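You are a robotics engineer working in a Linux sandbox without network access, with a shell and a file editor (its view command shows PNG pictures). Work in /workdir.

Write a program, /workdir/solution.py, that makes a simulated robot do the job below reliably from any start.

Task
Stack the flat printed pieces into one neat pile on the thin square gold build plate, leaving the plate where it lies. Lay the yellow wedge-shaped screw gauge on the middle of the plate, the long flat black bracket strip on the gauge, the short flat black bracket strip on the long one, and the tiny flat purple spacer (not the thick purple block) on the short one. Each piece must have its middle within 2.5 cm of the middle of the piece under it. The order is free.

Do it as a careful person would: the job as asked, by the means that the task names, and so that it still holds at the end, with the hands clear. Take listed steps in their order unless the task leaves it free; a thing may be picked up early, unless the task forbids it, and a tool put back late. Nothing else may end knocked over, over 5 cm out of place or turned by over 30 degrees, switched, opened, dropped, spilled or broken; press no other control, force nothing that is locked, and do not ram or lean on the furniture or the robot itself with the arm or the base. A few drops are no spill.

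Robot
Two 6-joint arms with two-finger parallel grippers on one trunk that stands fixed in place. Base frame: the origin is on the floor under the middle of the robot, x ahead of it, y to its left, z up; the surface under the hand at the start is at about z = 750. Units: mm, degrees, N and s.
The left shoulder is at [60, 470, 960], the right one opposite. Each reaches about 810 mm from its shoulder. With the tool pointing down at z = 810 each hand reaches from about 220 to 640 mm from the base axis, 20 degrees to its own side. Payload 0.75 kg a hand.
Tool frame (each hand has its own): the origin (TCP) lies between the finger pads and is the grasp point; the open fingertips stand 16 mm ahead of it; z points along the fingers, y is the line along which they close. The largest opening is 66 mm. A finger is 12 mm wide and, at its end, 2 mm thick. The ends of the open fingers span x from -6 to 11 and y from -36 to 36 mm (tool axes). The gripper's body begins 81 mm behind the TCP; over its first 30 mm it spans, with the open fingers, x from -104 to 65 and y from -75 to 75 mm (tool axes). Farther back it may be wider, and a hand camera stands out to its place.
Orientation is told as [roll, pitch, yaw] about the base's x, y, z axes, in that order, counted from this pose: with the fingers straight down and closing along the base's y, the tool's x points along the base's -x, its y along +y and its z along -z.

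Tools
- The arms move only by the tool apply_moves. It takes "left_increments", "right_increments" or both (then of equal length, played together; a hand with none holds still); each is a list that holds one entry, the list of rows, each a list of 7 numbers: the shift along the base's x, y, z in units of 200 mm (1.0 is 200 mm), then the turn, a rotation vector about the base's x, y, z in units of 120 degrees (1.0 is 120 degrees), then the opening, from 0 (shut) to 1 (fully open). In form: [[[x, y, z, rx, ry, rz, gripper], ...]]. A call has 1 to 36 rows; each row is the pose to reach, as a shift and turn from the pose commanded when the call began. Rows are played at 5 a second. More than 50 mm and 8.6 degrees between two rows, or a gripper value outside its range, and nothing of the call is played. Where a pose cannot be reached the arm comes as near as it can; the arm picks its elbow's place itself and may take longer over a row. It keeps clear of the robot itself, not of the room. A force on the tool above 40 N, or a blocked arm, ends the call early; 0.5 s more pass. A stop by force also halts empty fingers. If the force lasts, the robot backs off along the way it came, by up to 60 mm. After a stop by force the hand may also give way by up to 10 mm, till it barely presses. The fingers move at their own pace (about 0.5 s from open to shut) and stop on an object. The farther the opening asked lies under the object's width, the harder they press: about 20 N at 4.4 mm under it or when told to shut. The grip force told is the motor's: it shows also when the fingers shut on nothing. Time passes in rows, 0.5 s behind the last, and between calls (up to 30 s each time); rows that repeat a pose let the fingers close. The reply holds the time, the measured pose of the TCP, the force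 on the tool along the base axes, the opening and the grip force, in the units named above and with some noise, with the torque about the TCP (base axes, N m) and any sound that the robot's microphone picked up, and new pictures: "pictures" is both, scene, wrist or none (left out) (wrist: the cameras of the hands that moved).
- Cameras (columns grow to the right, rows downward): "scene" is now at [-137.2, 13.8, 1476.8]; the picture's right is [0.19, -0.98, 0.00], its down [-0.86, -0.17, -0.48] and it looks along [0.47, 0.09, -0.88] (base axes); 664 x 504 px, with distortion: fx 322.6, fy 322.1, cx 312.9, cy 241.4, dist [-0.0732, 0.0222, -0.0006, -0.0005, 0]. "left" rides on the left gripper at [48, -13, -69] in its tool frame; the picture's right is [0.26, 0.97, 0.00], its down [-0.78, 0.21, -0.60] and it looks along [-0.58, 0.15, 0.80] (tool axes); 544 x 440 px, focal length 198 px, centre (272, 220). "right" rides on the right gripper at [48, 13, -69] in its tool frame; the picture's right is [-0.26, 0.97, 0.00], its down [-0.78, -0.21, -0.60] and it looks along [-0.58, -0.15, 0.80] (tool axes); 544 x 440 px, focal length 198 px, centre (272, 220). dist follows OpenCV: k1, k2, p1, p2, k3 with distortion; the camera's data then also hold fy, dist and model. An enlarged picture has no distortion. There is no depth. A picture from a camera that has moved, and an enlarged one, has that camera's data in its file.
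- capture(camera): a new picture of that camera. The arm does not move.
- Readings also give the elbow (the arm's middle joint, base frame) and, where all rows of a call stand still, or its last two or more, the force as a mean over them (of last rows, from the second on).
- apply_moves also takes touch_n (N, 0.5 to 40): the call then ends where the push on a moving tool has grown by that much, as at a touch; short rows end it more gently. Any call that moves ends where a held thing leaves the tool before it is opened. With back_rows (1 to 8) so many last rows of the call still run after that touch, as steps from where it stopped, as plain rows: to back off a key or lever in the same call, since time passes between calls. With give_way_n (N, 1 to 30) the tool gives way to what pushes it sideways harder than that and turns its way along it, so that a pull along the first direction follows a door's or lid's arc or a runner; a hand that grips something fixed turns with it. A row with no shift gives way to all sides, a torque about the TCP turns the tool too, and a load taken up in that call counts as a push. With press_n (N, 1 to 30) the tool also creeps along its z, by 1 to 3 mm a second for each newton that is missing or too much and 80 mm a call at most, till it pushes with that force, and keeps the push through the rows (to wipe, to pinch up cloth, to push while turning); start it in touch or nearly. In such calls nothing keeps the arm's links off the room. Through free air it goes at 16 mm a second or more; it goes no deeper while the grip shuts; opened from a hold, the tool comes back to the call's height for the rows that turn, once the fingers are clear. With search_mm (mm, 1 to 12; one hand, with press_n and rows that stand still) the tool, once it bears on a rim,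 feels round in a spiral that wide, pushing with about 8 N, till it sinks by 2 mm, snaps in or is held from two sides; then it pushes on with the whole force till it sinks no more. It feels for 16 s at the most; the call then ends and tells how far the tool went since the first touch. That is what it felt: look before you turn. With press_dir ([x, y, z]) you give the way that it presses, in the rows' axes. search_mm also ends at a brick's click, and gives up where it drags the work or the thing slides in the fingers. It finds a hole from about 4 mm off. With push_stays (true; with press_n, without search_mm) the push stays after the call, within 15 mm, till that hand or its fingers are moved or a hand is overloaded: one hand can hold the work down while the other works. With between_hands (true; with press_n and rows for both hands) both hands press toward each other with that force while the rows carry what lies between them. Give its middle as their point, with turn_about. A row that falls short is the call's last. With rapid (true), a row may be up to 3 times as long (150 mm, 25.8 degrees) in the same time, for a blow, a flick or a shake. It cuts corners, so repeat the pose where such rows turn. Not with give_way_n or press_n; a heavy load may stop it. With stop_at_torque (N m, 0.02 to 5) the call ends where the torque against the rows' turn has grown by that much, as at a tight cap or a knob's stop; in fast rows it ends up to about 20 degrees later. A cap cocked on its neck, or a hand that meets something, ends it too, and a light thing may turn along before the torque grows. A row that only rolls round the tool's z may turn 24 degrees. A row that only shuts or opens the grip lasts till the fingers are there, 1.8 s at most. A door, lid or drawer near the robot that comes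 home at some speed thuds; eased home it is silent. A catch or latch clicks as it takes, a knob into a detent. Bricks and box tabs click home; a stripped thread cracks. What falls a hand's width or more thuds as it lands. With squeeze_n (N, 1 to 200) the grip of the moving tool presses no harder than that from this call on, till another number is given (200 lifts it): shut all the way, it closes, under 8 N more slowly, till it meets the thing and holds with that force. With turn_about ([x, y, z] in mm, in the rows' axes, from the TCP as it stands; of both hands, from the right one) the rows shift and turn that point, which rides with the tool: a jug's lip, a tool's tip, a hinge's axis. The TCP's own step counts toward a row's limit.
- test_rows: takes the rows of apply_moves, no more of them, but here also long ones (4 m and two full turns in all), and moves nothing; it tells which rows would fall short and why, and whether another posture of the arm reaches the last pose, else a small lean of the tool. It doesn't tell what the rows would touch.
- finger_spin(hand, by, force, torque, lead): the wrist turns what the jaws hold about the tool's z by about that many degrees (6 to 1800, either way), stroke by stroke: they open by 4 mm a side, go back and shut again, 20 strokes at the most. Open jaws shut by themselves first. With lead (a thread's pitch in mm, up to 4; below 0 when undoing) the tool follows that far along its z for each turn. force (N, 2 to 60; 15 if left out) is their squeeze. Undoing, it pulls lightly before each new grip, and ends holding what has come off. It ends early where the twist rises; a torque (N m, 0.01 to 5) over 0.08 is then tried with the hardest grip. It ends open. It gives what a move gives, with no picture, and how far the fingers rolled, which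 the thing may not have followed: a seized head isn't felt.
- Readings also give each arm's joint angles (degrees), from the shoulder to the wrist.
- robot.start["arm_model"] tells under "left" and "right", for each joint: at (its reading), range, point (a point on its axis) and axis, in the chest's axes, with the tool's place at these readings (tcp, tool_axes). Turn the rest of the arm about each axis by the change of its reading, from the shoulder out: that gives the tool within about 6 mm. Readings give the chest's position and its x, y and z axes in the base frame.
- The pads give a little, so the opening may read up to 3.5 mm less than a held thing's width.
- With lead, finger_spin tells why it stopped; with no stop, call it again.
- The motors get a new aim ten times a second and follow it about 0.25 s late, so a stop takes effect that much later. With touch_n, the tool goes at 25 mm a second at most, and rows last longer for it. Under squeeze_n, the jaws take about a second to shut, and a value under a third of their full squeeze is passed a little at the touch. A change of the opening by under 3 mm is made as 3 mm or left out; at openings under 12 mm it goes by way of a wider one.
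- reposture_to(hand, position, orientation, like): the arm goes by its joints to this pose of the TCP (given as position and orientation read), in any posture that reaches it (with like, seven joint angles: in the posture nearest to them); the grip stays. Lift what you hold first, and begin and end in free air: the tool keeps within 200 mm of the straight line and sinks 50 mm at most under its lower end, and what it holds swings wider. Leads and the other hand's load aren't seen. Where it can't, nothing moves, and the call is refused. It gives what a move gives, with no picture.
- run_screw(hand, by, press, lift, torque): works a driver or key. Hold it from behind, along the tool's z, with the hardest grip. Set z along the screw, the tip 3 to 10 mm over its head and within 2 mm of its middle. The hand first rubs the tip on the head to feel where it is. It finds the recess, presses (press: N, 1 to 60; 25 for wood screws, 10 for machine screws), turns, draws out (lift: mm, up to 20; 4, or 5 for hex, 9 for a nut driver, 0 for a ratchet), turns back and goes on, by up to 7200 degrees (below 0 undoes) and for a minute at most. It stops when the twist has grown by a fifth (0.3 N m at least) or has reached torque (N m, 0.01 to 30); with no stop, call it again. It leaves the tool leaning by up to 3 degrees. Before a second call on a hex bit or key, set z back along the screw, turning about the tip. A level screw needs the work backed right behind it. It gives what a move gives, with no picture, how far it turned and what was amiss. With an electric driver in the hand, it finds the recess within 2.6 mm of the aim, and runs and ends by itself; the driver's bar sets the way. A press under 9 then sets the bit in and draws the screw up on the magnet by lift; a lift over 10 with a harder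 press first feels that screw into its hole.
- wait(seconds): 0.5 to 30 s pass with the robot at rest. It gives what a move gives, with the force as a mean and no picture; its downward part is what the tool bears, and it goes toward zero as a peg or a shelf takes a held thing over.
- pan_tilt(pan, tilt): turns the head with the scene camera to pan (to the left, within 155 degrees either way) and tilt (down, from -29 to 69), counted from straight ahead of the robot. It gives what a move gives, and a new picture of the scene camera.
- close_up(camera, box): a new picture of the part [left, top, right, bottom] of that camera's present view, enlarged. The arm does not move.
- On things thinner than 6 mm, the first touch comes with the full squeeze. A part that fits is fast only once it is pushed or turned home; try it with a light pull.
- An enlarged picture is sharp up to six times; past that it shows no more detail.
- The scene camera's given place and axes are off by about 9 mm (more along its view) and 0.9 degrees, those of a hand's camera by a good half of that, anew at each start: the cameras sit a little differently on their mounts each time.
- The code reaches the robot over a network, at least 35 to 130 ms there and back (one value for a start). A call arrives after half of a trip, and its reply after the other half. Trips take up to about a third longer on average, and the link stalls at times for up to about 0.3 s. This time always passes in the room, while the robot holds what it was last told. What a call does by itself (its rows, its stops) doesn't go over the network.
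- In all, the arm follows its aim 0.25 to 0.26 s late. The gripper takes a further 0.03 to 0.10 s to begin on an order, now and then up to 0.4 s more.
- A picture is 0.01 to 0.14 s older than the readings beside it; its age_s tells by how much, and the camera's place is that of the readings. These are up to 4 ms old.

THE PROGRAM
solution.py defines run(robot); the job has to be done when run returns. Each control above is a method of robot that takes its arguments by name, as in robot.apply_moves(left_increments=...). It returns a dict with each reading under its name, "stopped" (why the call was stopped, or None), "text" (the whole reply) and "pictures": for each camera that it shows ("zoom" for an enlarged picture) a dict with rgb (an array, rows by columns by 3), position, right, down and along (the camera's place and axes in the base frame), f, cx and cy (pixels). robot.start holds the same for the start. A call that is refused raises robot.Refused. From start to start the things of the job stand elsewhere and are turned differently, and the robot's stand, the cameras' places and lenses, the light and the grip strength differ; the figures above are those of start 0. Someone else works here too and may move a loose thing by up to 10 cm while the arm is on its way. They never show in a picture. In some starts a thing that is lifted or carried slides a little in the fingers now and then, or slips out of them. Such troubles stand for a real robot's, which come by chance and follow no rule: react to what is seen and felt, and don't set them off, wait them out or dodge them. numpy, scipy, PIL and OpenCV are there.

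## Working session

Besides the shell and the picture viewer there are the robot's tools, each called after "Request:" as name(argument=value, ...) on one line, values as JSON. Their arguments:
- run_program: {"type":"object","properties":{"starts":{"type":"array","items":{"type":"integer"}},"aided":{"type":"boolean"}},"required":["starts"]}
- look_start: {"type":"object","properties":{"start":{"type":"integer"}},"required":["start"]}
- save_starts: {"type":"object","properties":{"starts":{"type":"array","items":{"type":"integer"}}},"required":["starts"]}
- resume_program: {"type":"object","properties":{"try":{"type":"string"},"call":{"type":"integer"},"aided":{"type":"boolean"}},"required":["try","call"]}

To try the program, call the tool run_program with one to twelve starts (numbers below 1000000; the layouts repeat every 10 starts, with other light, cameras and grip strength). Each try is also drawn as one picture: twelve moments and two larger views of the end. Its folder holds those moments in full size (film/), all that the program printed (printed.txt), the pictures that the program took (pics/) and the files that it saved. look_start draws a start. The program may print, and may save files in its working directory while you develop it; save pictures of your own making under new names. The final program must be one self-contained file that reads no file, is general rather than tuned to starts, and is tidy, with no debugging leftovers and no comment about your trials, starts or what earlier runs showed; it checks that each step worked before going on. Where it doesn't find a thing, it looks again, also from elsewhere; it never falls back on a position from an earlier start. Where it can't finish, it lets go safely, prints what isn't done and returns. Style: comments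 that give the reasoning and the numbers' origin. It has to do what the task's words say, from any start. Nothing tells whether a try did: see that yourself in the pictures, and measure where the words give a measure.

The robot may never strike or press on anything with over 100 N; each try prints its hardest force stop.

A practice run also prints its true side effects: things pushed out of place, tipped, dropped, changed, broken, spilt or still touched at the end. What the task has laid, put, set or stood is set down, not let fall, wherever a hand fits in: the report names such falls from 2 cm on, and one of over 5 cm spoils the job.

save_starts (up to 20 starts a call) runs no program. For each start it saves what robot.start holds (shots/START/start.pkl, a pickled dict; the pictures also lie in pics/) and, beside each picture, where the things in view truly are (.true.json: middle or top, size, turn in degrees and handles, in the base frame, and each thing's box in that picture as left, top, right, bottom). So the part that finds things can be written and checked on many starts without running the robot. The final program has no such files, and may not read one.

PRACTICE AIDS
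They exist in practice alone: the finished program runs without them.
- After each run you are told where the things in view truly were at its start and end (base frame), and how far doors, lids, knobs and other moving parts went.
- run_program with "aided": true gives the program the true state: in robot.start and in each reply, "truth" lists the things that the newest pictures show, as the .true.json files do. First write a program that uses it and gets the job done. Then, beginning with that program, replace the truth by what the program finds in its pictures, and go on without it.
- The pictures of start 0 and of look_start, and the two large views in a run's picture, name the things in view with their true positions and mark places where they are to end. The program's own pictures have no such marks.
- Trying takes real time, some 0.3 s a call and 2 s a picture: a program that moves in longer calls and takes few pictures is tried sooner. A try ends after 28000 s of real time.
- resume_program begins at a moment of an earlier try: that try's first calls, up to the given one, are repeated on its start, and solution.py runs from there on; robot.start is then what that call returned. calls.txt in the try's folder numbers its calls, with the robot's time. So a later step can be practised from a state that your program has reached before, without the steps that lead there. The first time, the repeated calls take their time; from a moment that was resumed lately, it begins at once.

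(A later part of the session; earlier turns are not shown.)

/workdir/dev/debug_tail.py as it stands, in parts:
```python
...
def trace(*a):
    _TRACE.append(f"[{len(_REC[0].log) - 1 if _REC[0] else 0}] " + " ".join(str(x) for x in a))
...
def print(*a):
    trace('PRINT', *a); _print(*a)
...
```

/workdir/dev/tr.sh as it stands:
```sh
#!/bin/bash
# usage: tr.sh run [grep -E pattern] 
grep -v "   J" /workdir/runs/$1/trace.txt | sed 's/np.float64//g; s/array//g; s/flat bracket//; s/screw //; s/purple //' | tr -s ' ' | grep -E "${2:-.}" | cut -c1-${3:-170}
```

Request:
run_program(starts=[1,8,16,9], aided=true)

```text
start 1: the program ran to its end; ended at 305 s after 240 calls; force stops 0; side effects: none; picture: runs/013_start1/film.png
truly, at the start (base frame, mm): screw gauge middle [362.0, 145.0, 751.0], turned -90.0 degrees; gold build plate middle [321.0, -62.0, 751.0], turned 88.0 degrees; long flat bracket middle [402.0, -170.0, 751.0], turned 0.0 degrees; short flat bracket middle [420.0, 136.0, 751.0], turned 0.0 degrees; purple spacer middle [357.0, -315.0, 753.0], turned -158.0 degrees; kitchen scale tare button middle [511.0, -308.0, 769.0], slid to -0.0 (shut 0.0, open 2.0); sanding block middle [520.0, 70.0, 765.0], turned -86.0 degrees; sponge middle [520.0, -80.0, 766.0]; kitchen scale middle [595.0, -250.0, 759.0], turned -88.0 degrees; brass brush middle [547.0, 220.0, 756.0], turned -5.0 degrees; pliers middle [487.0, -471.0, 758.0], turned -86.0 degrees; filament end middle [609.0, 145.0, 752.0], turned -96.0 degrees; press handle middle [621.0, -470.0, 954.0], slid to -0.0 (shut 0.0, open 58.0); iron's lead middle [669.0, -426.0, 972.0]; short hex key middle [663.0, 118.0, 751.0], turned -102.0 degrees; lid middle [750.0, -230.0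, 913.0], turned -90.0 degrees
truly, at the end (base frame, mm): screw gauge middle [325.0, -62.0, 753.0], turned -92.0 degrees; gold build plate middle [321.0, -62.0, 751.0], turned 88.0 degrees; long flat bracket middle [318.0, -60.0, 755.0], turned 98.0 degrees; short flat bracket middle [320.0, -62.0, 758.0], turned -82.0 degrees; purple spacer middle [319.0, -63.0, 763.0], turned -82.0 degrees; pliers middle [487.0, -471.0, 758.0], turned -86.0 degrees; kitchen scale tare button middle [511.0, -308.0, 769.0], slid to -0.0 (shut 0.0, open 2.0); press handle middle [621.0, -470.0, 954.0], slid to -0.0 (shut 0.0, open 58.0); iron's lead middle [669.0, -426.0, 972.0]; brass brush middle [547.0, 220.0, 756.0], turned -5.0 degrees; printed block middle [550.0, -610.0, 760.0], turned -90.0 degrees; kitchen scale middle [595.0, -250.0, 759.0], turned -88.0 degrees; glue stick middle [495.0, -740.0, 798.0], turned -90.0 degrees; insert press switch middle [672.0, -511.0, 792.0], turned to -12.0 degrees (shut -12.0, open 12.0); printed block middle [550.0, -690.0, 760.0], turned -90.0 degrees
truly, parts that move: kitchen scale tare button slides from 0 (shut) to 2 (open) mm: -0 at the start, -0 to -0 on the way, -0 at the end; press handle slides from 0 (shut) to 58 (open) mm: -0 at the start, -0 to -0 on the way, -0 at the end; insert press switch turns from -12 (shut) to 12 (open) degrees: -12 at the start, -12 to -12 on the way, -12 at the end
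The pile is complete.

start 8: the program ran to its end; ended at 304 s after 224 calls; force stops 0; side effects: none; picture: runs/013_start8/film.png
truly, at the start (base frame, mm): screw gauge middle [323.0, 152.0, 751.0], turned -90.0 degrees; gold build plate middle [462.0, -28.0, 751.0], turned -87.0 degrees; long flat bracket middle [500.0, -154.0, 751.0], turned 0.0 degrees; short flat bracket middle [538.0, 224.0, 751.0], turned 0.0 degrees; purple spacer middle [347.0, -344.0, 753.0], turned 152.0 degrees; sanding block middle [620.0, 120.0, 765.0], turned -86.0 degrees; sponge middle [620.0, -30.0, 766.0]; kitchen scale tare button middle [611.0, -258.0, 769.0], slid to -0.0 (shut 0.0, open 2.0); brass brush middle [647.0, 270.0, 756.0], turned -5.0 degrees
truly, at the end (base frame, mm): screw gauge middle [467.0, -33.0, 753.0], turned 154.0 degrees; gold build plate middle [462.0, -28.0, 751.0], turned -87.0 degrees; long flat bracket middle [469.0, -27.0, 755.0], turned -16.0 degrees; short flat bracket middle [469.0, -27.0, 758.0], turned -17.0 degrees; purple spacer middle [468.0, -29.0, 763.0], turned 162.0 degrees; pliers middle [587.0, -422.0, 758.0], turned -86.0 degrees; kitchen scale tare button middle [611.0, -258.0, 769.0], slid to -0.0 (shut 0.0, open 2.0); press handle middle [721.0, -420.0, 954.0], slid to -0.0 (shut 0.0, open 58.0)
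truly, parts that move: kitchen scale tare button slides from 0 (shut) to 2 (open) mm: -0 at the start, -0 to -0 on the way, -0 at the end; press handle slides from 0 (shut) to 58 (open) mm: -0 at the start, -0 to -0 on the way, -0 at the end; top grey drawer unit drawer slides from 0 (shut) to 455 (open) mm: 0 at the start, 0 to 0 on the way, 0 at the end; bottom second parts cabinet drawer slides from 0 (shut) to 125 (open) mm: 0 at the start, 0 to 0 on the way, 0 at the end; insert press switch turns from -12 (shut) to 12 (open) degrees: -12 at the start, -12 to -12 on the way, -12 at the end
The pile is complete.

start 16: the program ran to its end; ended at 340 s after 248 calls; force stops 0; side effects: none; picture: runs/013_start16/film.png
truly, at the start (base frame, mm): screw gauge middle [273.0, 230.0, 751.0], turned -90.0 degrees; gold build plate middle [329.0, -41.0, 751.0], turned 173.0 degrees; long flat bracket middle [347.0, -189.0, 751.0], turned 0.0 degrees; short flat bracket middle [424.0, 204.0, 751.0], turned 0.0 degrees; purple spacer middle [235.0, -204.0, 753.0], turned -90.0 degrees; sanding block middle [520.0, 120.0, 765.0], turned -86.0 degrees; brass brush middle [547.0, 270.0, 756.0], turned -5.0 degrees; filament end middle [609.0, 194.0, 752.0], turned -96.0 degrees; sponge middle [520.0, -30.0, 766.0]; kitchen scale tare button middle [511.0, -258.0, 769.0], slid to -0.0 (shut 0.0, open 2.0); short hex key middle [663.0, 168.0, 751.0], turned -102.0 degrees; kitchen scale middle [595.0, -200.0, 759.0], turned -88.0 degrees; failed print middle [692.0, 314.0, 756.0], turned -70.0 degrees; lab beaker middle [670.0, 40.0, 797.0], turned -90.0 degrees; long hex key middle [709.0, 214.0, 751.0], turned -65.0 degrees; press handle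 middle [621.0, -420.0, 954.0], slid to -0.0 (shut 0.0, open 58.0)
truly, at the end (base frame, mm): screw gauge middle [332.0, -31.0, 753.0], turned -13.0 degrees; gold build plate middle [330.0, -41.0, 751.0], turned 173.0 degrees; long flat bracket middle [332.0, -39.0, 755.0], turned -4.0 degrees; short flat bracket middle [334.0, -37.0, 758.0], turned -4.0 degrees; purple spacer middle [334.0, -41.0, 763.0], turned 176.0 degrees; pliers middle [487.0, -422.0, 758.0], turned -86.0 degrees; press handle middle [621.0, -420.0, 954.0], slid to -0.0 (shut 0.0, open 58.0); kitchen scale tare button middle [511.0, -258.0, 769.0], slid to -0.0 (shut 0.0, open 2.0); iron's lead middle [669.0, -376.0, 972.0]; brass brush middle [547.0, 270.0, 756.0], turned -5.0 degrees; printed block middle [550.0, -560.0, 760.0], turned -90.0 degrees; glue stick middle [495.0, -690.0, 798.0], turned -90.0 degrees; printed block middle [550.0, -640.0, 760.0], turned -90.0 degrees; sanding block middle [520.0, 120.0, 765.0], turned -86.0 degrees; kitchen scale middle [595.0, -200.0, 759.0], turned -88.0 degrees; insert press switch middle [671.0, -461.0, 792.0], turned to -12.0 degrees (shut -12.0, open 12.0)
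truly, parts that move: kitchen scale tare button slides from 0 (shut) to 2 (open) mm: -0 at the start, -0 to -0 on the way, -0 at the end; press handle slides from 0 (shut) to 58 (open) mm: -0 at the start, -0 to -0 on the way, -0 at the end; insert press switch turns from -12 (shut) to 12 (open) degrees: -12 at the start, -12 to -12 on the way, -12 at the end
Taking a new look: the screw gauge is not where it was.
The pile is complete.

start 9: the program ran to its end; ended at 462 s after 342 calls; force stops 0; side effects: none; picture: runs/013_start9/film.png
truly, at the start (base frame, mm): screw gauge middle [361.0, 233.0, 751.0], turned -90.0 degrees; gold build plate middle [387.0, 8.0, 751.0], turned 178.0 degrees; long flat bracket middle [443.0, -108.0, 751.0], turned 0.0 degrees; short flat bracket middle [447.0, 231.0, 751.0], turned 0.0 degrees; purple spacer middle [321.0, -248.0, 753.0], turned -7.0 degrees; sanding block middle [620.0, 220.0, 765.0], turned -86.0 degrees; kitchen scale tare button middle [611.0, -158.0, 769.0], slid to -0.0 (shut 0.0, open 2.0); sponge middle [620.0, 70.0, 766.0]; brass brush middle [647.0, 370.0, 756.0], turned -5.0 degrees; pliers middle [587.0, -322.0, 758.0], turned -86.0 degrees; filament end middle [709.0, 294.0, 752.0], turned -96.0 degrees; kitchen scale middle [695.0, -100.0, 759.0], turned -88.0 degrees; lab beaker middle [770.0, 140.0, 797.0], turned -90.0 degrees; short hex key middle [763.0, 268.0, 751.0], turned -102.0 degrees; press handle middle [721.0, -320.0, 954.0], slid to -0.0 (shut 0.0, open 58.0)
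truly, at the end (base frame, mm): screw gauge middle [386.0, 5.0, 753.0], turned 1.0 degrees; gold build plate middle [387.0, 4.0, 751.0], turned 179.0 degrees; long flat bracket middle [444.0, -105.0, 758.0], turned 0.0 degrees; short flat bracket middle [447.0, 231.0, 751.0], turned 0.0 degrees; purple spacer middle [321.0, -248.0, 753.0], turned -7.0 degrees; kitchen scale tare button middle [611.0, -158.0, 769.0], slid to -0.0 (shut 0.0, open 2.0); sponge middle [620.0, 70.0, 766.0]; kitchen scale middle [695.0, -100.0, 759.0], turned -88.0 degrees; pliers middle [587.0, -322.0, 758.0], turned -86.0 degrees; press handle middle [721.0, -320.0, 954.0], slid to -0.0 (shut 0.0, open 58.0); iron's lead middle [769.0, -277.0, 972.0]; sanding block middle [620.0, 220.0, 765.0], turned -86.0 degrees; printed cup middle [790.0, 40.0, 785.0], turned -90.0 degrees; lid middle [850.0, -80.0, 913.0], turned -90.0 degrees; lab beaker middle [770.0, 140.0, 797.0], turned -90.0 degrees; alcohol bottle middle [850.0, -80.0, 834.0], turned -90.0 degrees
truly, parts that move: kitchen scale tare button slides from 0 (shut) to 2 (open) mm: -0 at the start, -0 to -0 on the way, -0 at the end; press handle slides from 0 (shut) to 58 (open) mm: -0 at the start, -0 to -0 on the way, -0 at the end; top grey drawer unit drawer slides from 0 (shut) to 455 (open) mm: 0 at the start, 0 to 0 on the way, 0 at the end; insert press switch turns from -12 (shut) to 12 (open) degrees: -12 at the start, -12 to -12 on the way, -12 at the end; large brass insert slides from 0 (shut) to 6 (open) mm: 0 at the start, 0 to 0 on the way, 0 at the end
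Taking a new look: the fingers did not close on the long flat bracket.
Taking a new look: the long flat bracket is not to be seen.
Taking a new look: the long flat bracket is not to be seen.
Taking a new look: the long flat bracket is not to be seen.
Taking a new look: the long flat bracket is not to be seen.
Taking a new look: the long flat bracket is not to be seen.
Not done. Still to be laid: long flat bracket, short flat bracket, purple spacer
```

```bash
cd /workdir/dev; ./tr.sh 013_start9 "" 150 | sed -n '/grip long/,/PRINT/p' | head -60; ./tr.sh 013_start9 "TRUTH gold|slack|calib|^\[45\]  ?(left|right)"
```

```text
[97] grip long right [-8. 0. 0.] [15.5 6. 0. 3.9]
[102] again long 25 [ 441. -112.9 -0.4] 749.1 -> (([ 441.2, -114.4, -0.1]), (0.61))
[102] grip long right [-8. 0. 0.] [15.5 6. 0. 3.9]
[104] again long 12 [ 441.2 -114.4 -0.1] 749.1 -> (([ 440.7, -115.3, -0.2]), (0.53))
[105] down [ 5.6 5.4 18.4] [-14.2, -13.0, 3.3]
[106] down [-6.5 -6.6 2.6] [4.3, 4.9, 4.4]
[107] ready [-6.6 -6.9 2.3] [4.1, 4.4, 4.9]
[108] touch right [-6.8 -7.3 1.7] 0.59 [-4.7, -4.7, 4.2] [-0.9 0.8 0.2]
[109] touch right [-6.4 -7.3 0.8] 0.9 [-2.7, -2.4, 5.2] [-0.9 0.8 0.2]
[110] touch right [-6.5 -7.4 0.6] 0.2 [-3.2, -2.4, 5.4] [-0.9 0.8 0.2]
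[111] TRUTH long [443.0, -108.0, 751.0] 0.0 1 [750.0, 753.0]
[111] touch right [-6.4 -7. 0.5] 0.12 [-5.7, -4.0, 6.7] [-0.8 0.8 0.2]
[112] TRUTH long [443.0, -108.0, 752.0] 0.0 3 [750.0, 753.0]
[112] touch right [-6.3 -6.8 0.4] 0.1 [-4.7, -4.9, 7.3] [-0.8 0.8 0.2]
[113] TRUTH long [443.0, -108.0, 752.0] 0.0 4 [750.0, 754.0]
[113] touch right [-6.2 -6.6 0.4] 0.02 [-7.6, -5.9, 9.6] [-0.7 0.7 0.2]
[114] TRUTH long [444.0, -116.0, 751.0] 0.0 0 [750.0, 752.0]
[114] shut 0.0 26.0 [-5.9 -5.5 -0.1]
[115] liftoff 0.32
[116] liftoff 0.32
[117] TRUTH long [444.0, -117.0, 751.0] 0.0 0 [750.0, 752.0]
[117] liftoff 0.56
[118] TRUTH long [444.0, -105.0, 758.0] 0.0 90 [750.0, 766.0]
[118] opened [ 426.8 -122.1 749.8]
[119] PRINT Taking a new look: the fingers did not close on the long .
[1] TRUTH gold build plate [387.0, 8.0, 751.0] 178.0 0 [750.0, 751.0]
[16] slack left [0.02 0.64 0.68 0.09 0. 0. ]
[33] slack right [0.11 0.65 1.02 0. 0. 0.2 ]
[45] calib 0 [ 386. 0. -182.1 752.4 -1.3 -2.8 34.8 0.5 1.1 1.6] [[0, 118, 0, 8, 114, 0, 64, 64, 131, 98, 94, 42, 64, 64, 137, 105, 106, 31], [0, 55, 0, 8, 99, 0, 64, 64, 
[45] calib 90 [385.6 -0.7 -92. 749.1 0.3 -2.1 -14.8 -0.1 1. 1.4] [[0, 115, 0, 8, 115, 0, 64, 64, 144, 110, 98, 42, 64, 64, 134, 103, 110, 26], [0, 85, 0, 8, 85, 0, 60, 64
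[45] left [ 0.21 0.45 -0.13 0.35 -0.81 6.23] [-6.4 3.3 -5.4 0. 0.3 0. ]
[45] right [-0.1 0.32 0.78 -3.21 0.71 3.11] [-8.8 -2.2 -0.3 -0.1 0.1 -0.2]
[142] TRUTH gold build plate [387.0, 2.0, 751.0] 179.0 0 [750.0, 751.0]
[162] TRUTH gold build plate [387.0, 4.0, 751.0] 179.0 0 [750.0, 751.0]
```

View /workdir/runs/013_start9/film.png

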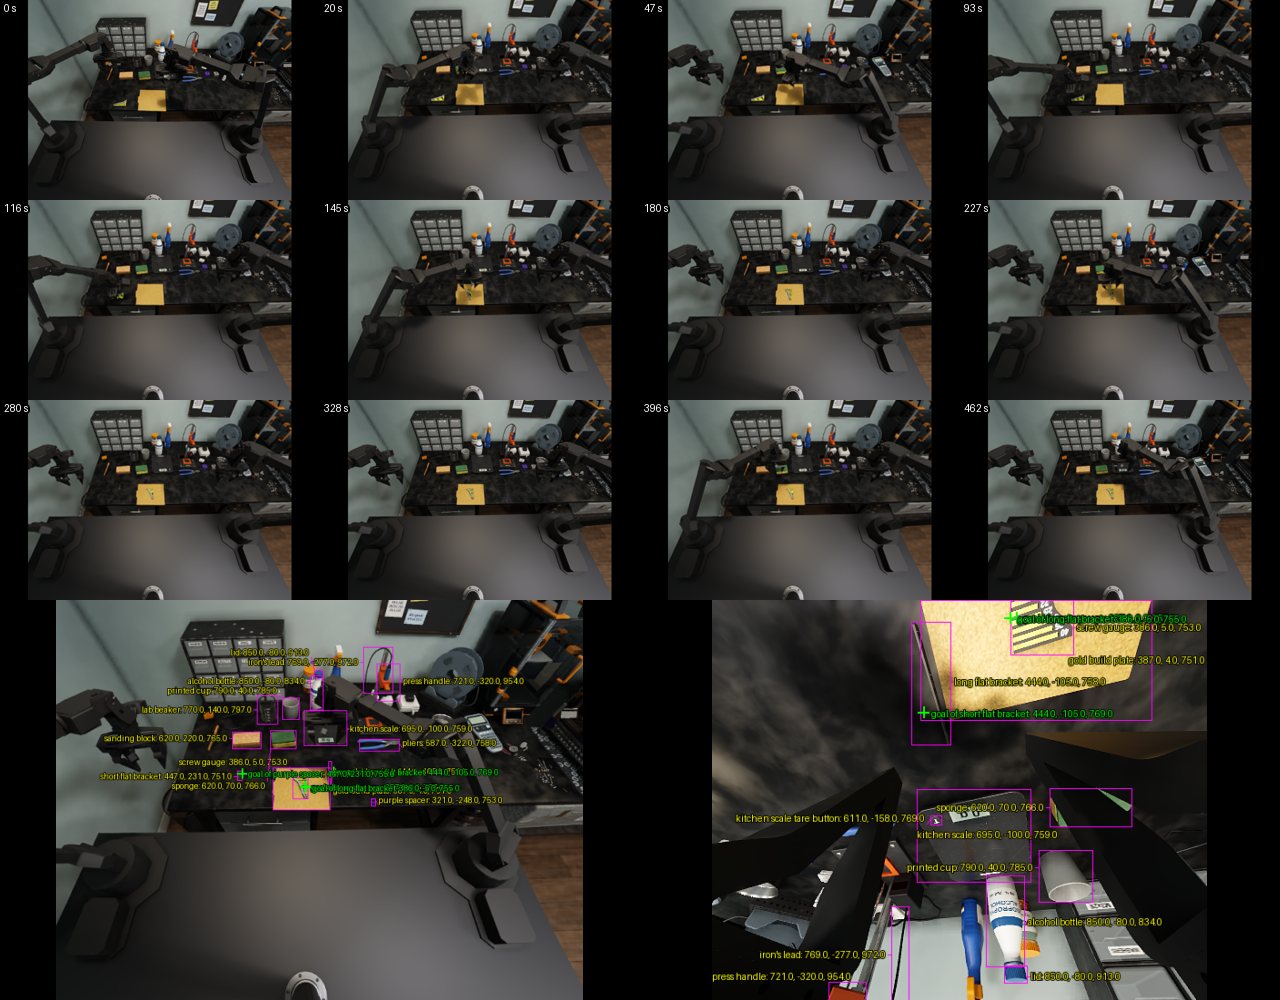

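```bash
cd /workdir/dev; grep -E "^\[(9[89]|10[0-7])\]    J" /workdir/runs/013_start9/trace.txt | tr -s ' '; echo; grep -E "    J|down|ready" /workdir/runs/013_start9/trace.txt | tr -s ' ' | awk -F'[][]' '$2>=46 && $2<=80' | cut -c1-190; for r in 013_start1 013_start8 013_start16; do ./tr.sh $r "slack"; ./tr.sh $r "ready" | awk '{$1="";$2=""; printf "%s;", substr($0,1,index($0,"]"))}'; echo; done
```

```text
[98] J l 2 want [ 0. -3.06 -3.09 -0. 6.15 0.01] got [-0.03 -2.82 -3.06 0.02 6.38 0.03] trail [-0.13 2.86 1.08 0.18 -0.55 -0.13]
[99] J l 18 want [-39.81 -68.51 69.49 -0.07 -1.24 -44.48] got [-39.63 -70.42 69.89 -0.39 -1.01 -43.95] trail [ 0.1 0.95 0.1 -0.16 -0.32 0.4 ]
[101] J r 15 want [ 27.55 59.42 -50.86 3.25 -9.97 24.58] got [ 27.79 61.52 -51.12 3.07 -9.68 24.77] trail [-0.14 0.69 -0.02 -0.19 0.04 -0.26]
[103] J r 3 want [-0.39 2.52 2.62 0.17 -7.27 -0.59] got [-0.35 2.18 4.48 0.51 -6.75 -0.81] trail [ 0.13 0.34 -0.19 0.15 0.56 -0.08]
[105] J r 3 want [-0.06 1. -1.41 -0.33 -1.63 0.29] got [-0.06 1.14 -2.64 -0.34 -1.73 0.54] trail [ 0.13 0.48 0.6 0.14 0.45 -0.24]
[106] J r 3 want [-0.01 0.28 1.28 0. -0.36 -0.25] got [-0.04 0.2 3.1 -0.01 -0.94 -0.6 ] trail [ 0.1 0.4 0.39 0.13 -0.13 -0.19]

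[46] J l 18 want [ 22.68 35.66 -8.23 -0.35 -26.44 -64.54] got [ 22.3 37.09 -7.79 -0.43 -25.85 -64.78] trail [-0.18 -0.08 0.7 0.06 0.46 0.02]
[48] J l 3 want [ 0.18 5.59 1.44 0.07 -9.49 0.13] got [ 0.29 5.88 1.93 -0.03 -9.44 0.13] trail [-0.07 0.21 -0.18 -0.16 0.52 0.02]
[50] J l 2 want [-0.07 0.81 -0.23 0.09 -1.4 0.3 ] got [ 0.01 0.88 -0.1 0.16 -1.41 0.19] trail [ 0.05 0.28 0.42 -0.1 0.51 -0.1 ]
[50] down [-1.4 0.3 13.1] [-8.6, 7.7, 4.9]
[51] J l 1 want [-0.08 0.52 -0.09 -0.07 -0.63 0.12] got [-0.09 0.49 -0.39 0.03 -0.53 -0.12] trail [ 0.04 0.25 0.31 0.12 0.61 -0.33]
[51] down [ 1.5 -1.4 11.2] [-9.7, 6.2, 5.5]
[52] J l 1 want [ 0.02 0.48 0.32 -0.1 -0.57 0.24] got [ 0.04 0.37 0.43 -0.43 -0.94 0.78] trail [ 0.03 0.13 -0.22 -0.22 0.24 0.21]
[52] down [ 1.1 -0.1 7.4] [2.5, -2.9, 6.5]
[53] J l 1 want [-0.03 0.49 -0.09 0.33 -0.02 -0.54] got [-0.03 0.47 -0.04 0.53 -0.06 -0.34] trail [ 0.05 0.11 0. -0.2 0.21 0.41]
[53] down [-0.4 -0.2 4.5] [-0.3, 0.3, 6.9]
[54] ready [-0.4 -0.2 4.3] [-2.3, 0.6, 6.0]
[71] J l 4 want [-0.01 -4.38 -0.09 -0.04 4.47 0.04] got [ 0.08 -4.44 -0.05 -0.1 4.41 0.06] trail [-0.01 2.28 0.41 0.08 -0.19 0.07]
[72] J l 16 want [ 14.08 29.5 -56.51 -0.27 27.64 92.98] got [ 13.92 28.99 -57.19 -0.45 27.84 92.65] trail [-0.21 0.49 0.65 -0.11 0.01 -0.25]
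[74] J l 2 want [ 3.2 1.91 -3.75 0.18 2.82 9.87] got [ 3.23 1.79 -3.76 0.2 2.73 9.65] trail [-0.18 0.36 0.64 -0.09 -0.08 -0.47]
[75] J l 5 want [-0.04 2. 0.6 -0.01 -2.37 0.21] got [ 0.11 1.83 1.34 0.03 -2.17 0.51] trail [ 0.02 0.2 0.18 -0.02 0.12 -0.17]
[75] down [-3.7 2.7 12. ] [4.3, -5.1, 5.5]
[76] J l 2 want [-0.15 0.54 -0.67 -0.05 -0.64 -0.3 ] got [ 0.03 0.81 -1.41 -0.11 -0.82 0.07] trail [ 0.2 0.47 0.8 0.01 -0.06 0.2 ]
[76] down [ 0.9 -4. 10.9] [-3.3, 3.2, 3.3]
[77] J l 2 want [-0.18 0.01 0.77 0.06 -0.14 -0.37] got [-0.1 0.09 1.12 0.05 -0.08 -0.11] trail [ 0.28 0.55 -0.22 -0.12 0.01 0.45]
[77] down [-2. 1.7 4.5] [2.4, -4.4, 5.1]
[78] J l 1 want [-0.08 0.21 -0.32 0.01 -0.39 -0.25] got [-0.17 0.5 -0.63 0.05 0.05 -0.68] trail [ 0.19 0.76 0.12 -0.08 0.44 0.01]
[78] down [0.1 1.2 2.7] [-16.8, 22.2, 3.7]
[79] ready [0.3 1.1 2.8] [-14.7, 21.5, 3.5]
[16] slack left [0.17 1.09 0.2 0.01 0.11 0.38]
[33] slack right [0.15 1.05 0.21 0. 0.36 0.06]
  [0.9 0.1 5.5];  [0.1 0.9 3.3];  [ 0.9 -0.7 4.9];  [0.4 2. 3.8];  [-0.6 0.2 3.7];  [-0.4 -0.2 4.3];  [ 0.3 -0.1 4.6];  [-0.5 -0.7 3.5];
[16] slack left [0.14 1.13 0.14 0.05 0.26 0.19]
[33] slack right [0.11 1.04 0.34 0.09 0.03 0.15]
  [-0.3 0.4 4.6];  [-0.8 2.9 1.1];  [-0.4 -0.2 6. ];  [ 0.5 -0.8 5.6];  [-1.2 1.4 2.4];  [0.3 0.6 5. ];  [-0.7 -0.5 5.2];  [0.1 0.2 2.3];
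[16] slack left [0.15 1.12 0.21 0.05 0.24 0.15]
[33] slack right [0.17 1.05 0.25 0.04 0.23 0.17]
  [ 0.4 -0.7 2.5];  [-0.6 1.3 5.2];  [-0.4 -0.2 4.4];  [-0.8 -0.7 2.5];  [-1.6 1.2 2.2];  [ 0.3 -0.5 3.8];  [1.4 0.2 4.1];  [-0.7 -1.7 1.7];
```

```bash
cd /workdir/dev; cat > t2.py <<'E'
import re,glob,numpy as np
np.set_printoptions(suppress=True,precision=2,linewidth=200)
for run in ['009_start0','009_start5','010_start1','010_start2','010_start7','013_start8','013_start16','013_start9']:
    D={'l':[],'r':[]}
    for l in open(f'/workdir/runs/{run}/trace.txt'):
        m=re.match(r'\[\d+\]\s+J (\w) (\d+) want \[(.*?)\] got \[(.*?)\] trail \[(.*?)\]',l)
        if m: D[m[1]].append([np.array(m[k].split(),float) for k in (3,4,5)]+[np.full(6,int(m[2]))])
    for s in 'lr':
        A=np.array(D[s]); out=[]
        for j in range(6):
            g,t,n=A[:,1,j],A[:,2,j],A[:,3,j]; slow=np.abs(g)/n<2.5
            p,m=t[(g>0.3)&slow],t[(g<-0.3)&slow]
            out.append(f"{(np.median(m)-np.median(p))/2:5.2f}({np.std(p):.2f},{np.std(m):.2f})")
        print(run[4:],s,*out)
E
python3 t2.py
```

```text
start0 l  0.17(0.15,0.24)  1.32(0.24,0.46)  0.50(0.40,0.44)  0.04(0.16,0.14)  0.19(0.25,0.23)  0.21(0.31,0.26)
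start0 r  0.16(0.14,0.22)  0.88(0.14,0.35)  0.29(0.36,0.67)  0.06(0.53,0.13)  0.16(0.55,0.20)  0.18(0.23,0.35)
start5 l  0.16(0.11,0.12)  1.27(0.10,0.40)  0.33(0.28,0.28)  0.04(0.17,0.11)  0.11(0.26,0.27)  0.14(0.20,0.15)
start5 r  0.12(0.07,0.12)  1.19(0.22,0.50)  0.32(0.38,0.42)  0.05(0.21,0.13)  0.10(0.30,0.34)  0.14(0.15,0.21)
start1 l  0.14(0.11,0.16)  1.21(0.16,0.39)  0.45(0.69,0.52)  0.04(0.23,0.14)  0.17(0.41,0.31)  0.10(0.20,0.16)
start1 r  0.19(0.17,0.14)  1.15(0.20,0.40)  0.37(0.24,0.23) -0.03(0.14,0.34)  0.13(0.21,0.26)  0.25(0.47,0.25)
start2 l  0.08(0.09,0.14)  1.27(0.21,0.35)  0.20(0.28,0.55)  0.11(0.17,0.13)  0.14(0.30,0.27)  0.06(0.17,0.22)
start2 r  0.15(0.06,0.09)  1.05(0.13,0.49)  0.29(0.33,0.23) -0.09(0.15,0.06)  0.14(0.22,0.20)  0.06(0.14,0.16)
start7 l  0.13(0.06,0.23)  1.38(0.22,0.59)  0.33(0.41,0.26) -0.03(0.28,0.17)  0.21(0.29,0.26)  0.20(0.29,0.19)
start7 r  0.09(0.13,0.06)  1.10(0.30,0.53)  0.41(0.68,0.35) -0.10(0.49,0.28)  0.20(0.42,0.32)  0.05(0.32,0.32)
start8 l  0.17(0.10,0.12)  1.28(0.21,0.23)  0.37(0.38,0.22)  0.00(0.19,0.15)  0.27(0.22,0.42)  0.15(0.14,0.22)
start8 r  0.07(0.03,0.14)  1.35(0.28,0.40)  0.36(0.33,0.41)  0.06(0.24,0.25)  0.21(0.28,0.31)  0.21(0.28,0.29)
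start16 l  0.20(0.06,0.14)  1.14(0.25,0.67)  0.35(0.57,0.31)  0.08(0.11,0.02)  0.26(0.28,0.25)  0.22(0.18,0.22)
start16 r  0.16(0.12,0.10)  0.89(0.86,0.74)  0.28(0.50,0.38) -0.17(0.31,0.29)  0.36(1.08,1.24)  0.07(0.29,0.19)
start9 l  0.17(0.17,0.18)  1.13(0.24,0.40)  0.43(0.28,0.28) -0.04(0.10,0.12)  0.17(0.37,0.40)  0.22(0.19,0.26)
start9 r  0.13(0.24,0.17)  0.95(0.38,0.91)  0.38(0.62,0.61) -0.02(0.15,0.17)  0.18(0.35,0.45)  0.16(0.32,0.22)
```

```bash
cd /workdir/dev; wc -l p*.py; cat p0_head.py p1_geometry.py
```

```text
   12 p0_head.py
  217 p1_geometry.py
  309 p2_shapes.py
  311 p3_arm.py
   96 p4_calib.py
  453 p5_job.py
   72 pnp.py
 1470 total
"""Stack the screw gauge, the two flat brackets and the spacer on the build plate.

The pieces are only 2 to 7 mm thick, so each is pinched by its edges with the
fingertips resting on what it lies on, and is set down by touch in the same way.

1. Both hands look at the plate, which tells where they truly are.
2. The scene camera finds the pieces, and shows how much of the pile stands.
3. The next piece is looked at from close by, picked up and carried low.  The
   hand looks at it and at the pile, lays it on along the pile, and looks again.
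4. After any mishap the hands let go safely and the job goes on from step 2.
   It ends when step 2, with the hands away, finds the pile complete.
"""
import itertools
from collections import namedtuple

import cv2
import numpy as np
from scipy import fft, ndimage
from scipy.spatial.transform import Rotation

# ---------------------------------------------------------------------------
# Geometry.  Lengths are in mm and angles in degrees throughout.
# ---------------------------------------------------------------------------

BENCH_Z = 750.0                      # from the task; refined by sight and touch
UP = np.array([0.0, 0.0, 1.0])
FINGERS_DOWN = np.diag([-1.0, 1.0, -1.0])    # tool axes at orientation 0, 0, 0

Spot = namedtuple("Spot", "x y yaw")         # where a flat thing lies


def turn(vector):
    """Rotation matrix of a rotation vector."""
    return Rotation.from_rotvec(vector, degrees=True).as_matrix()


def turn_between(start, end):
    """Rotation vector, in base axes, that takes one set of axes to another."""
    return Rotation.from_matrix(end @ start.T).as_rotvec(degrees=True)


def wrap(angle, period=360.0):
    return (angle + period / 2) % period - period / 2


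def heading(yaw):
    return np.array([np.cos(np.radians(yaw)), np.sin(np.radians(yaw))])


def bearing(vector):
    return float(np.degrees(np.arctan2(vector[1], vector[0])))


def middle(spot):
    return np.array([spot.x, spot.y])


def to_bench(spot, points):
    """Points given in a thing's own axes, in the base's x and y."""
    own_axes = np.array([heading(spot.yaw), heading(spot.yaw + 90)])
    return np.asarray(points, float) @ own_axes + middle(spot)


def to_own(spot, points):
    own_axes = np.array([heading(spot.yaw), heading(spot.yaw + 90)])
    return (np.asarray(points, float) - middle(spot)) @ own_axes.T


def at_height(points, z):
    points = np.asarray(points, float)
    return np.concatenate([points, np.full(points.shape[:-1] + (1,), z)], axis=-1)


def rectangle(length, width):
    return np.array([[-1, -1], [1, -1], [1, 1], [-1, 1]]) * [length / 2, width / 2]


def along_lines(lines, spacing, inset=0.0):
    """Evenly spaced points on straight lines, and each line's direction."""
    points, directions = [], []
    for start, end in lines:
        start, end = np.array(start, float), np.array(end, float)
        length = np.linalg.norm(end - start)
        count = max(2, int((length - 2 * inset) / spacing) + 1)
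        for distance in np.linspace(inset, length - inset, count):
            points.append(start + (end - start) * distance / length)
            directions.append((end - start) / length)
    return np.array(points), np.array(directions)


def sides(outline):
    return list(zip(outline, np.roll(outline, -1, axis=0)))


def gap_to(outline, point):
    """Distance of a point from an outline, negative inside it."""
    return -cv2.pointPolygonTest(outline.astype(np.float32), tuple(map(float, point)), True)


def overlap(outline, other):
    hulls = [cv2.convexHull(points.astype(np.float32)) for points in (outline, other)]
    return cv2.intersectConvexConvex(*hulls)[0] > 0


class Picture:
    """A picture with the best known pose of its camera."""

    def __init__(self, data, place=None, axes=None):
        self.data = data
        self.rgb = data["rgb"]
        self.place = np.array(data["position"], float) if place is None else place
        told = np.array([data["right"], data["down"], data["along"]], float).T
        self.axes = told if axes is None else axes
        self.hidden = np.zeros(self.rgb.shape[:2], np.uint8)

    def project(self, points):
        """Pixels of base-frame points; far outside for points behind the camera."""
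        data = self.data
        local = (np.asarray(points, float) - self.place) @ self.axes
        depth = np.maximum(local[..., 2], 1e-3)
        x, y = np.clip(local[..., 0] / depth, -20, 20), np.clip(local[..., 1] / depth, -20, 20)
        if data.get("dist") is not None:
            k1, k2, p1, p2, k3 = data["dist"]
            r2 = np.minimum(x * x + y * y, 3.0)      # the lens model holds only in view
            radial = 1 + k1 * r2 + k2 * r2 ** 2 + k3 * r2 ** 3
            x, y = (x * radial + 2 * p1 * x * y + p2 * (r2 + 2 * x * x),
                    y * radial + 2 * p2 * x * y + p1 * (r2 + 2 * y * y))
        return np.stack([data["f"] * x + data["cx"],
                         data.get("fy", data["f"]) * y + data["cy"]], axis=-1)

    def shows(self, pixels, margin=2):
        """Which pixels lie inside the picture and are not hidden."""
        height, width = self.hidden.shape
        u, v = pixels[..., 0], pixels[..., 1]
        inside = (u >= margin) & (u < width - margin) & (v >= margin) & (v < height - margin)
        rows, columns = np.clip(v, 0, height - 1).astype(int), np.clip(u, 0, width - 1).astype(int)
        return inside & (self.hidden[rows, columns] == 0)

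    def without(self, bodies):
        """This picture less what lies behind some convex bodies, each given by its corners."""
        picture = Picture(self.data, self.place, self.axes)
        picture.hidden |= self.hidden
        for corners in bodies:
            pixels = np.round(self.project(corners)).astype(np.int32)
            cv2.fillConvexPoly(picture.hidden, cv2.convexHull(pixels), 1)
        return picture

    def box_around(self, points):
        """The close_up box that takes in these points, in the picture's proportions."""
        height, width = self.hidden.shape
        pixels = np.clip(self.project(points), 0, [width, height])
        low, high = pixels.min(axis=0), pixels.max(axis=0)
        # Enlarging more than six times shows no more detail.
        share = np.clip(max((high - low) / [width, height]), 1 / 6, 1)
        size = share * np.array([width, height])
        corner = np.clip((low + high - size) / 2, 0, [width, height] - size)
        return [int(value) for value in (*corner, *(corner + size))]


def goldness(rgb):
    """High on yellow and gold, near zero on anything grey, be it dark or glaring."""
    rgb = rgb.astype(np.float32)
    return (rgb[..., 0] + rgb[..., 1]) / 2 - rgb[..., 2]


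# A set of model edges in one picture: `where` maps the unknowns to the pixels
# of the edge points and of points a little ahead on each edge; `image` falls
# across every edge from its left to its right, as seen in the picture's plane;
# `reach` scales the search width with the picture's enlargement.
Edges = namedtuple("Edges", "picture image where reach")


def edge_normals(pixels, ahead):
    tangent = ahead - pixels
    tangent /= np.linalg.norm(tangent, axis=-1, keepdims=True) + 1e-9
    return np.stack([-tangent[..., 1], tangent[..., 0]], axis=-1)


def nearest_edges(edges, unknowns, width):
    """Look across each model edge for the steepest fall in the image.

    Returns the normals, the pixels found, whether each point is in view and
    whether an edge was found there.
    """
    pixels, ahead = edges.where(unknowns)
    normals = edge_normals(pixels, ahead)
    steps = np.arange(-width, width + 0.1, 0.5) * edges.reach
    probes = pixels[:, None] + steps[:, None] * normals[:, None]
    profile = ndimage.map_coordinates(edges.image, [probes[..., 1], probes[..., 0]],
                                      order=1, mode="nearest")
    fall = -np.gradient(profile, axis=1) * edges.picture.shows(probes)
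    peak = fall.argmax(axis=1)
    # The centre of the fall's upper half gives the edge to a fraction of a pixel.
    near = np.abs(np.arange(len(steps)) - peak[:, None]) <= 4
    mass = np.maximum(fall - fall.max(axis=1, keepdims=True) / 2, 0) * near
    offset = (mass * steps).sum(axis=1) / (mass.sum(axis=1) + 1e-9)
    in_view = edges.picture.shows(pixels, margin=4)
    # Grain and the plate's speckle fall by less than 3 grey levels a step.
    found = in_view & (fall.max(axis=1) > 3) & (peak > 0) & (peak < len(steps) - 1)
    return normals, pixels + offset[:, None] * normals, in_view, found


def fit_edges(edge_sets, start, expected, spread, widths=(16, 12, 8, 6, 4, 3, 3, 3)):
    """Move the unknowns till the model edges lie on the pictures' edges.

    Gauss-Newton with a narrowing search, outliers weighted down, and a prior
    `expected` +- `spread`.  Returns the unknowns and, for each edge set, how
    many points were in view and how many of them fit within a pixel.
    """
    unknowns = np.array(start, float)
    for width in widths:
        normal_matrix = np.diag(1 / spread ** 2)
        right_side = (expected - unknowns) / spread ** 2
        tally = []
        for edges in edge_sets:
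            normals, targets, in_view, found = nearest_edges(edges, unknowns, width)

            def misses(values):
                return ((targets - edges.where(values)[0]) * normals).sum(axis=1) / edges.reach

            miss = misses(unknowns)
            slopes = np.array([(miss - misses(unknowns + step)) / 0.01
                               for step in 0.01 * np.eye(len(unknowns))]).T
            weight = found / (1 + (miss / (width / 3)) ** 2) ** 2
            normal_matrix += slopes.T @ (slopes * weight[:, None])
            right_side += slopes.T @ (weight * miss)
            tally.append((in_view.sum(), (found & (np.abs(miss) < 1)).sum()))
        unknowns += np.linalg.solve(normal_matrix, right_side)
    return unknowns, np.array(tally)
```

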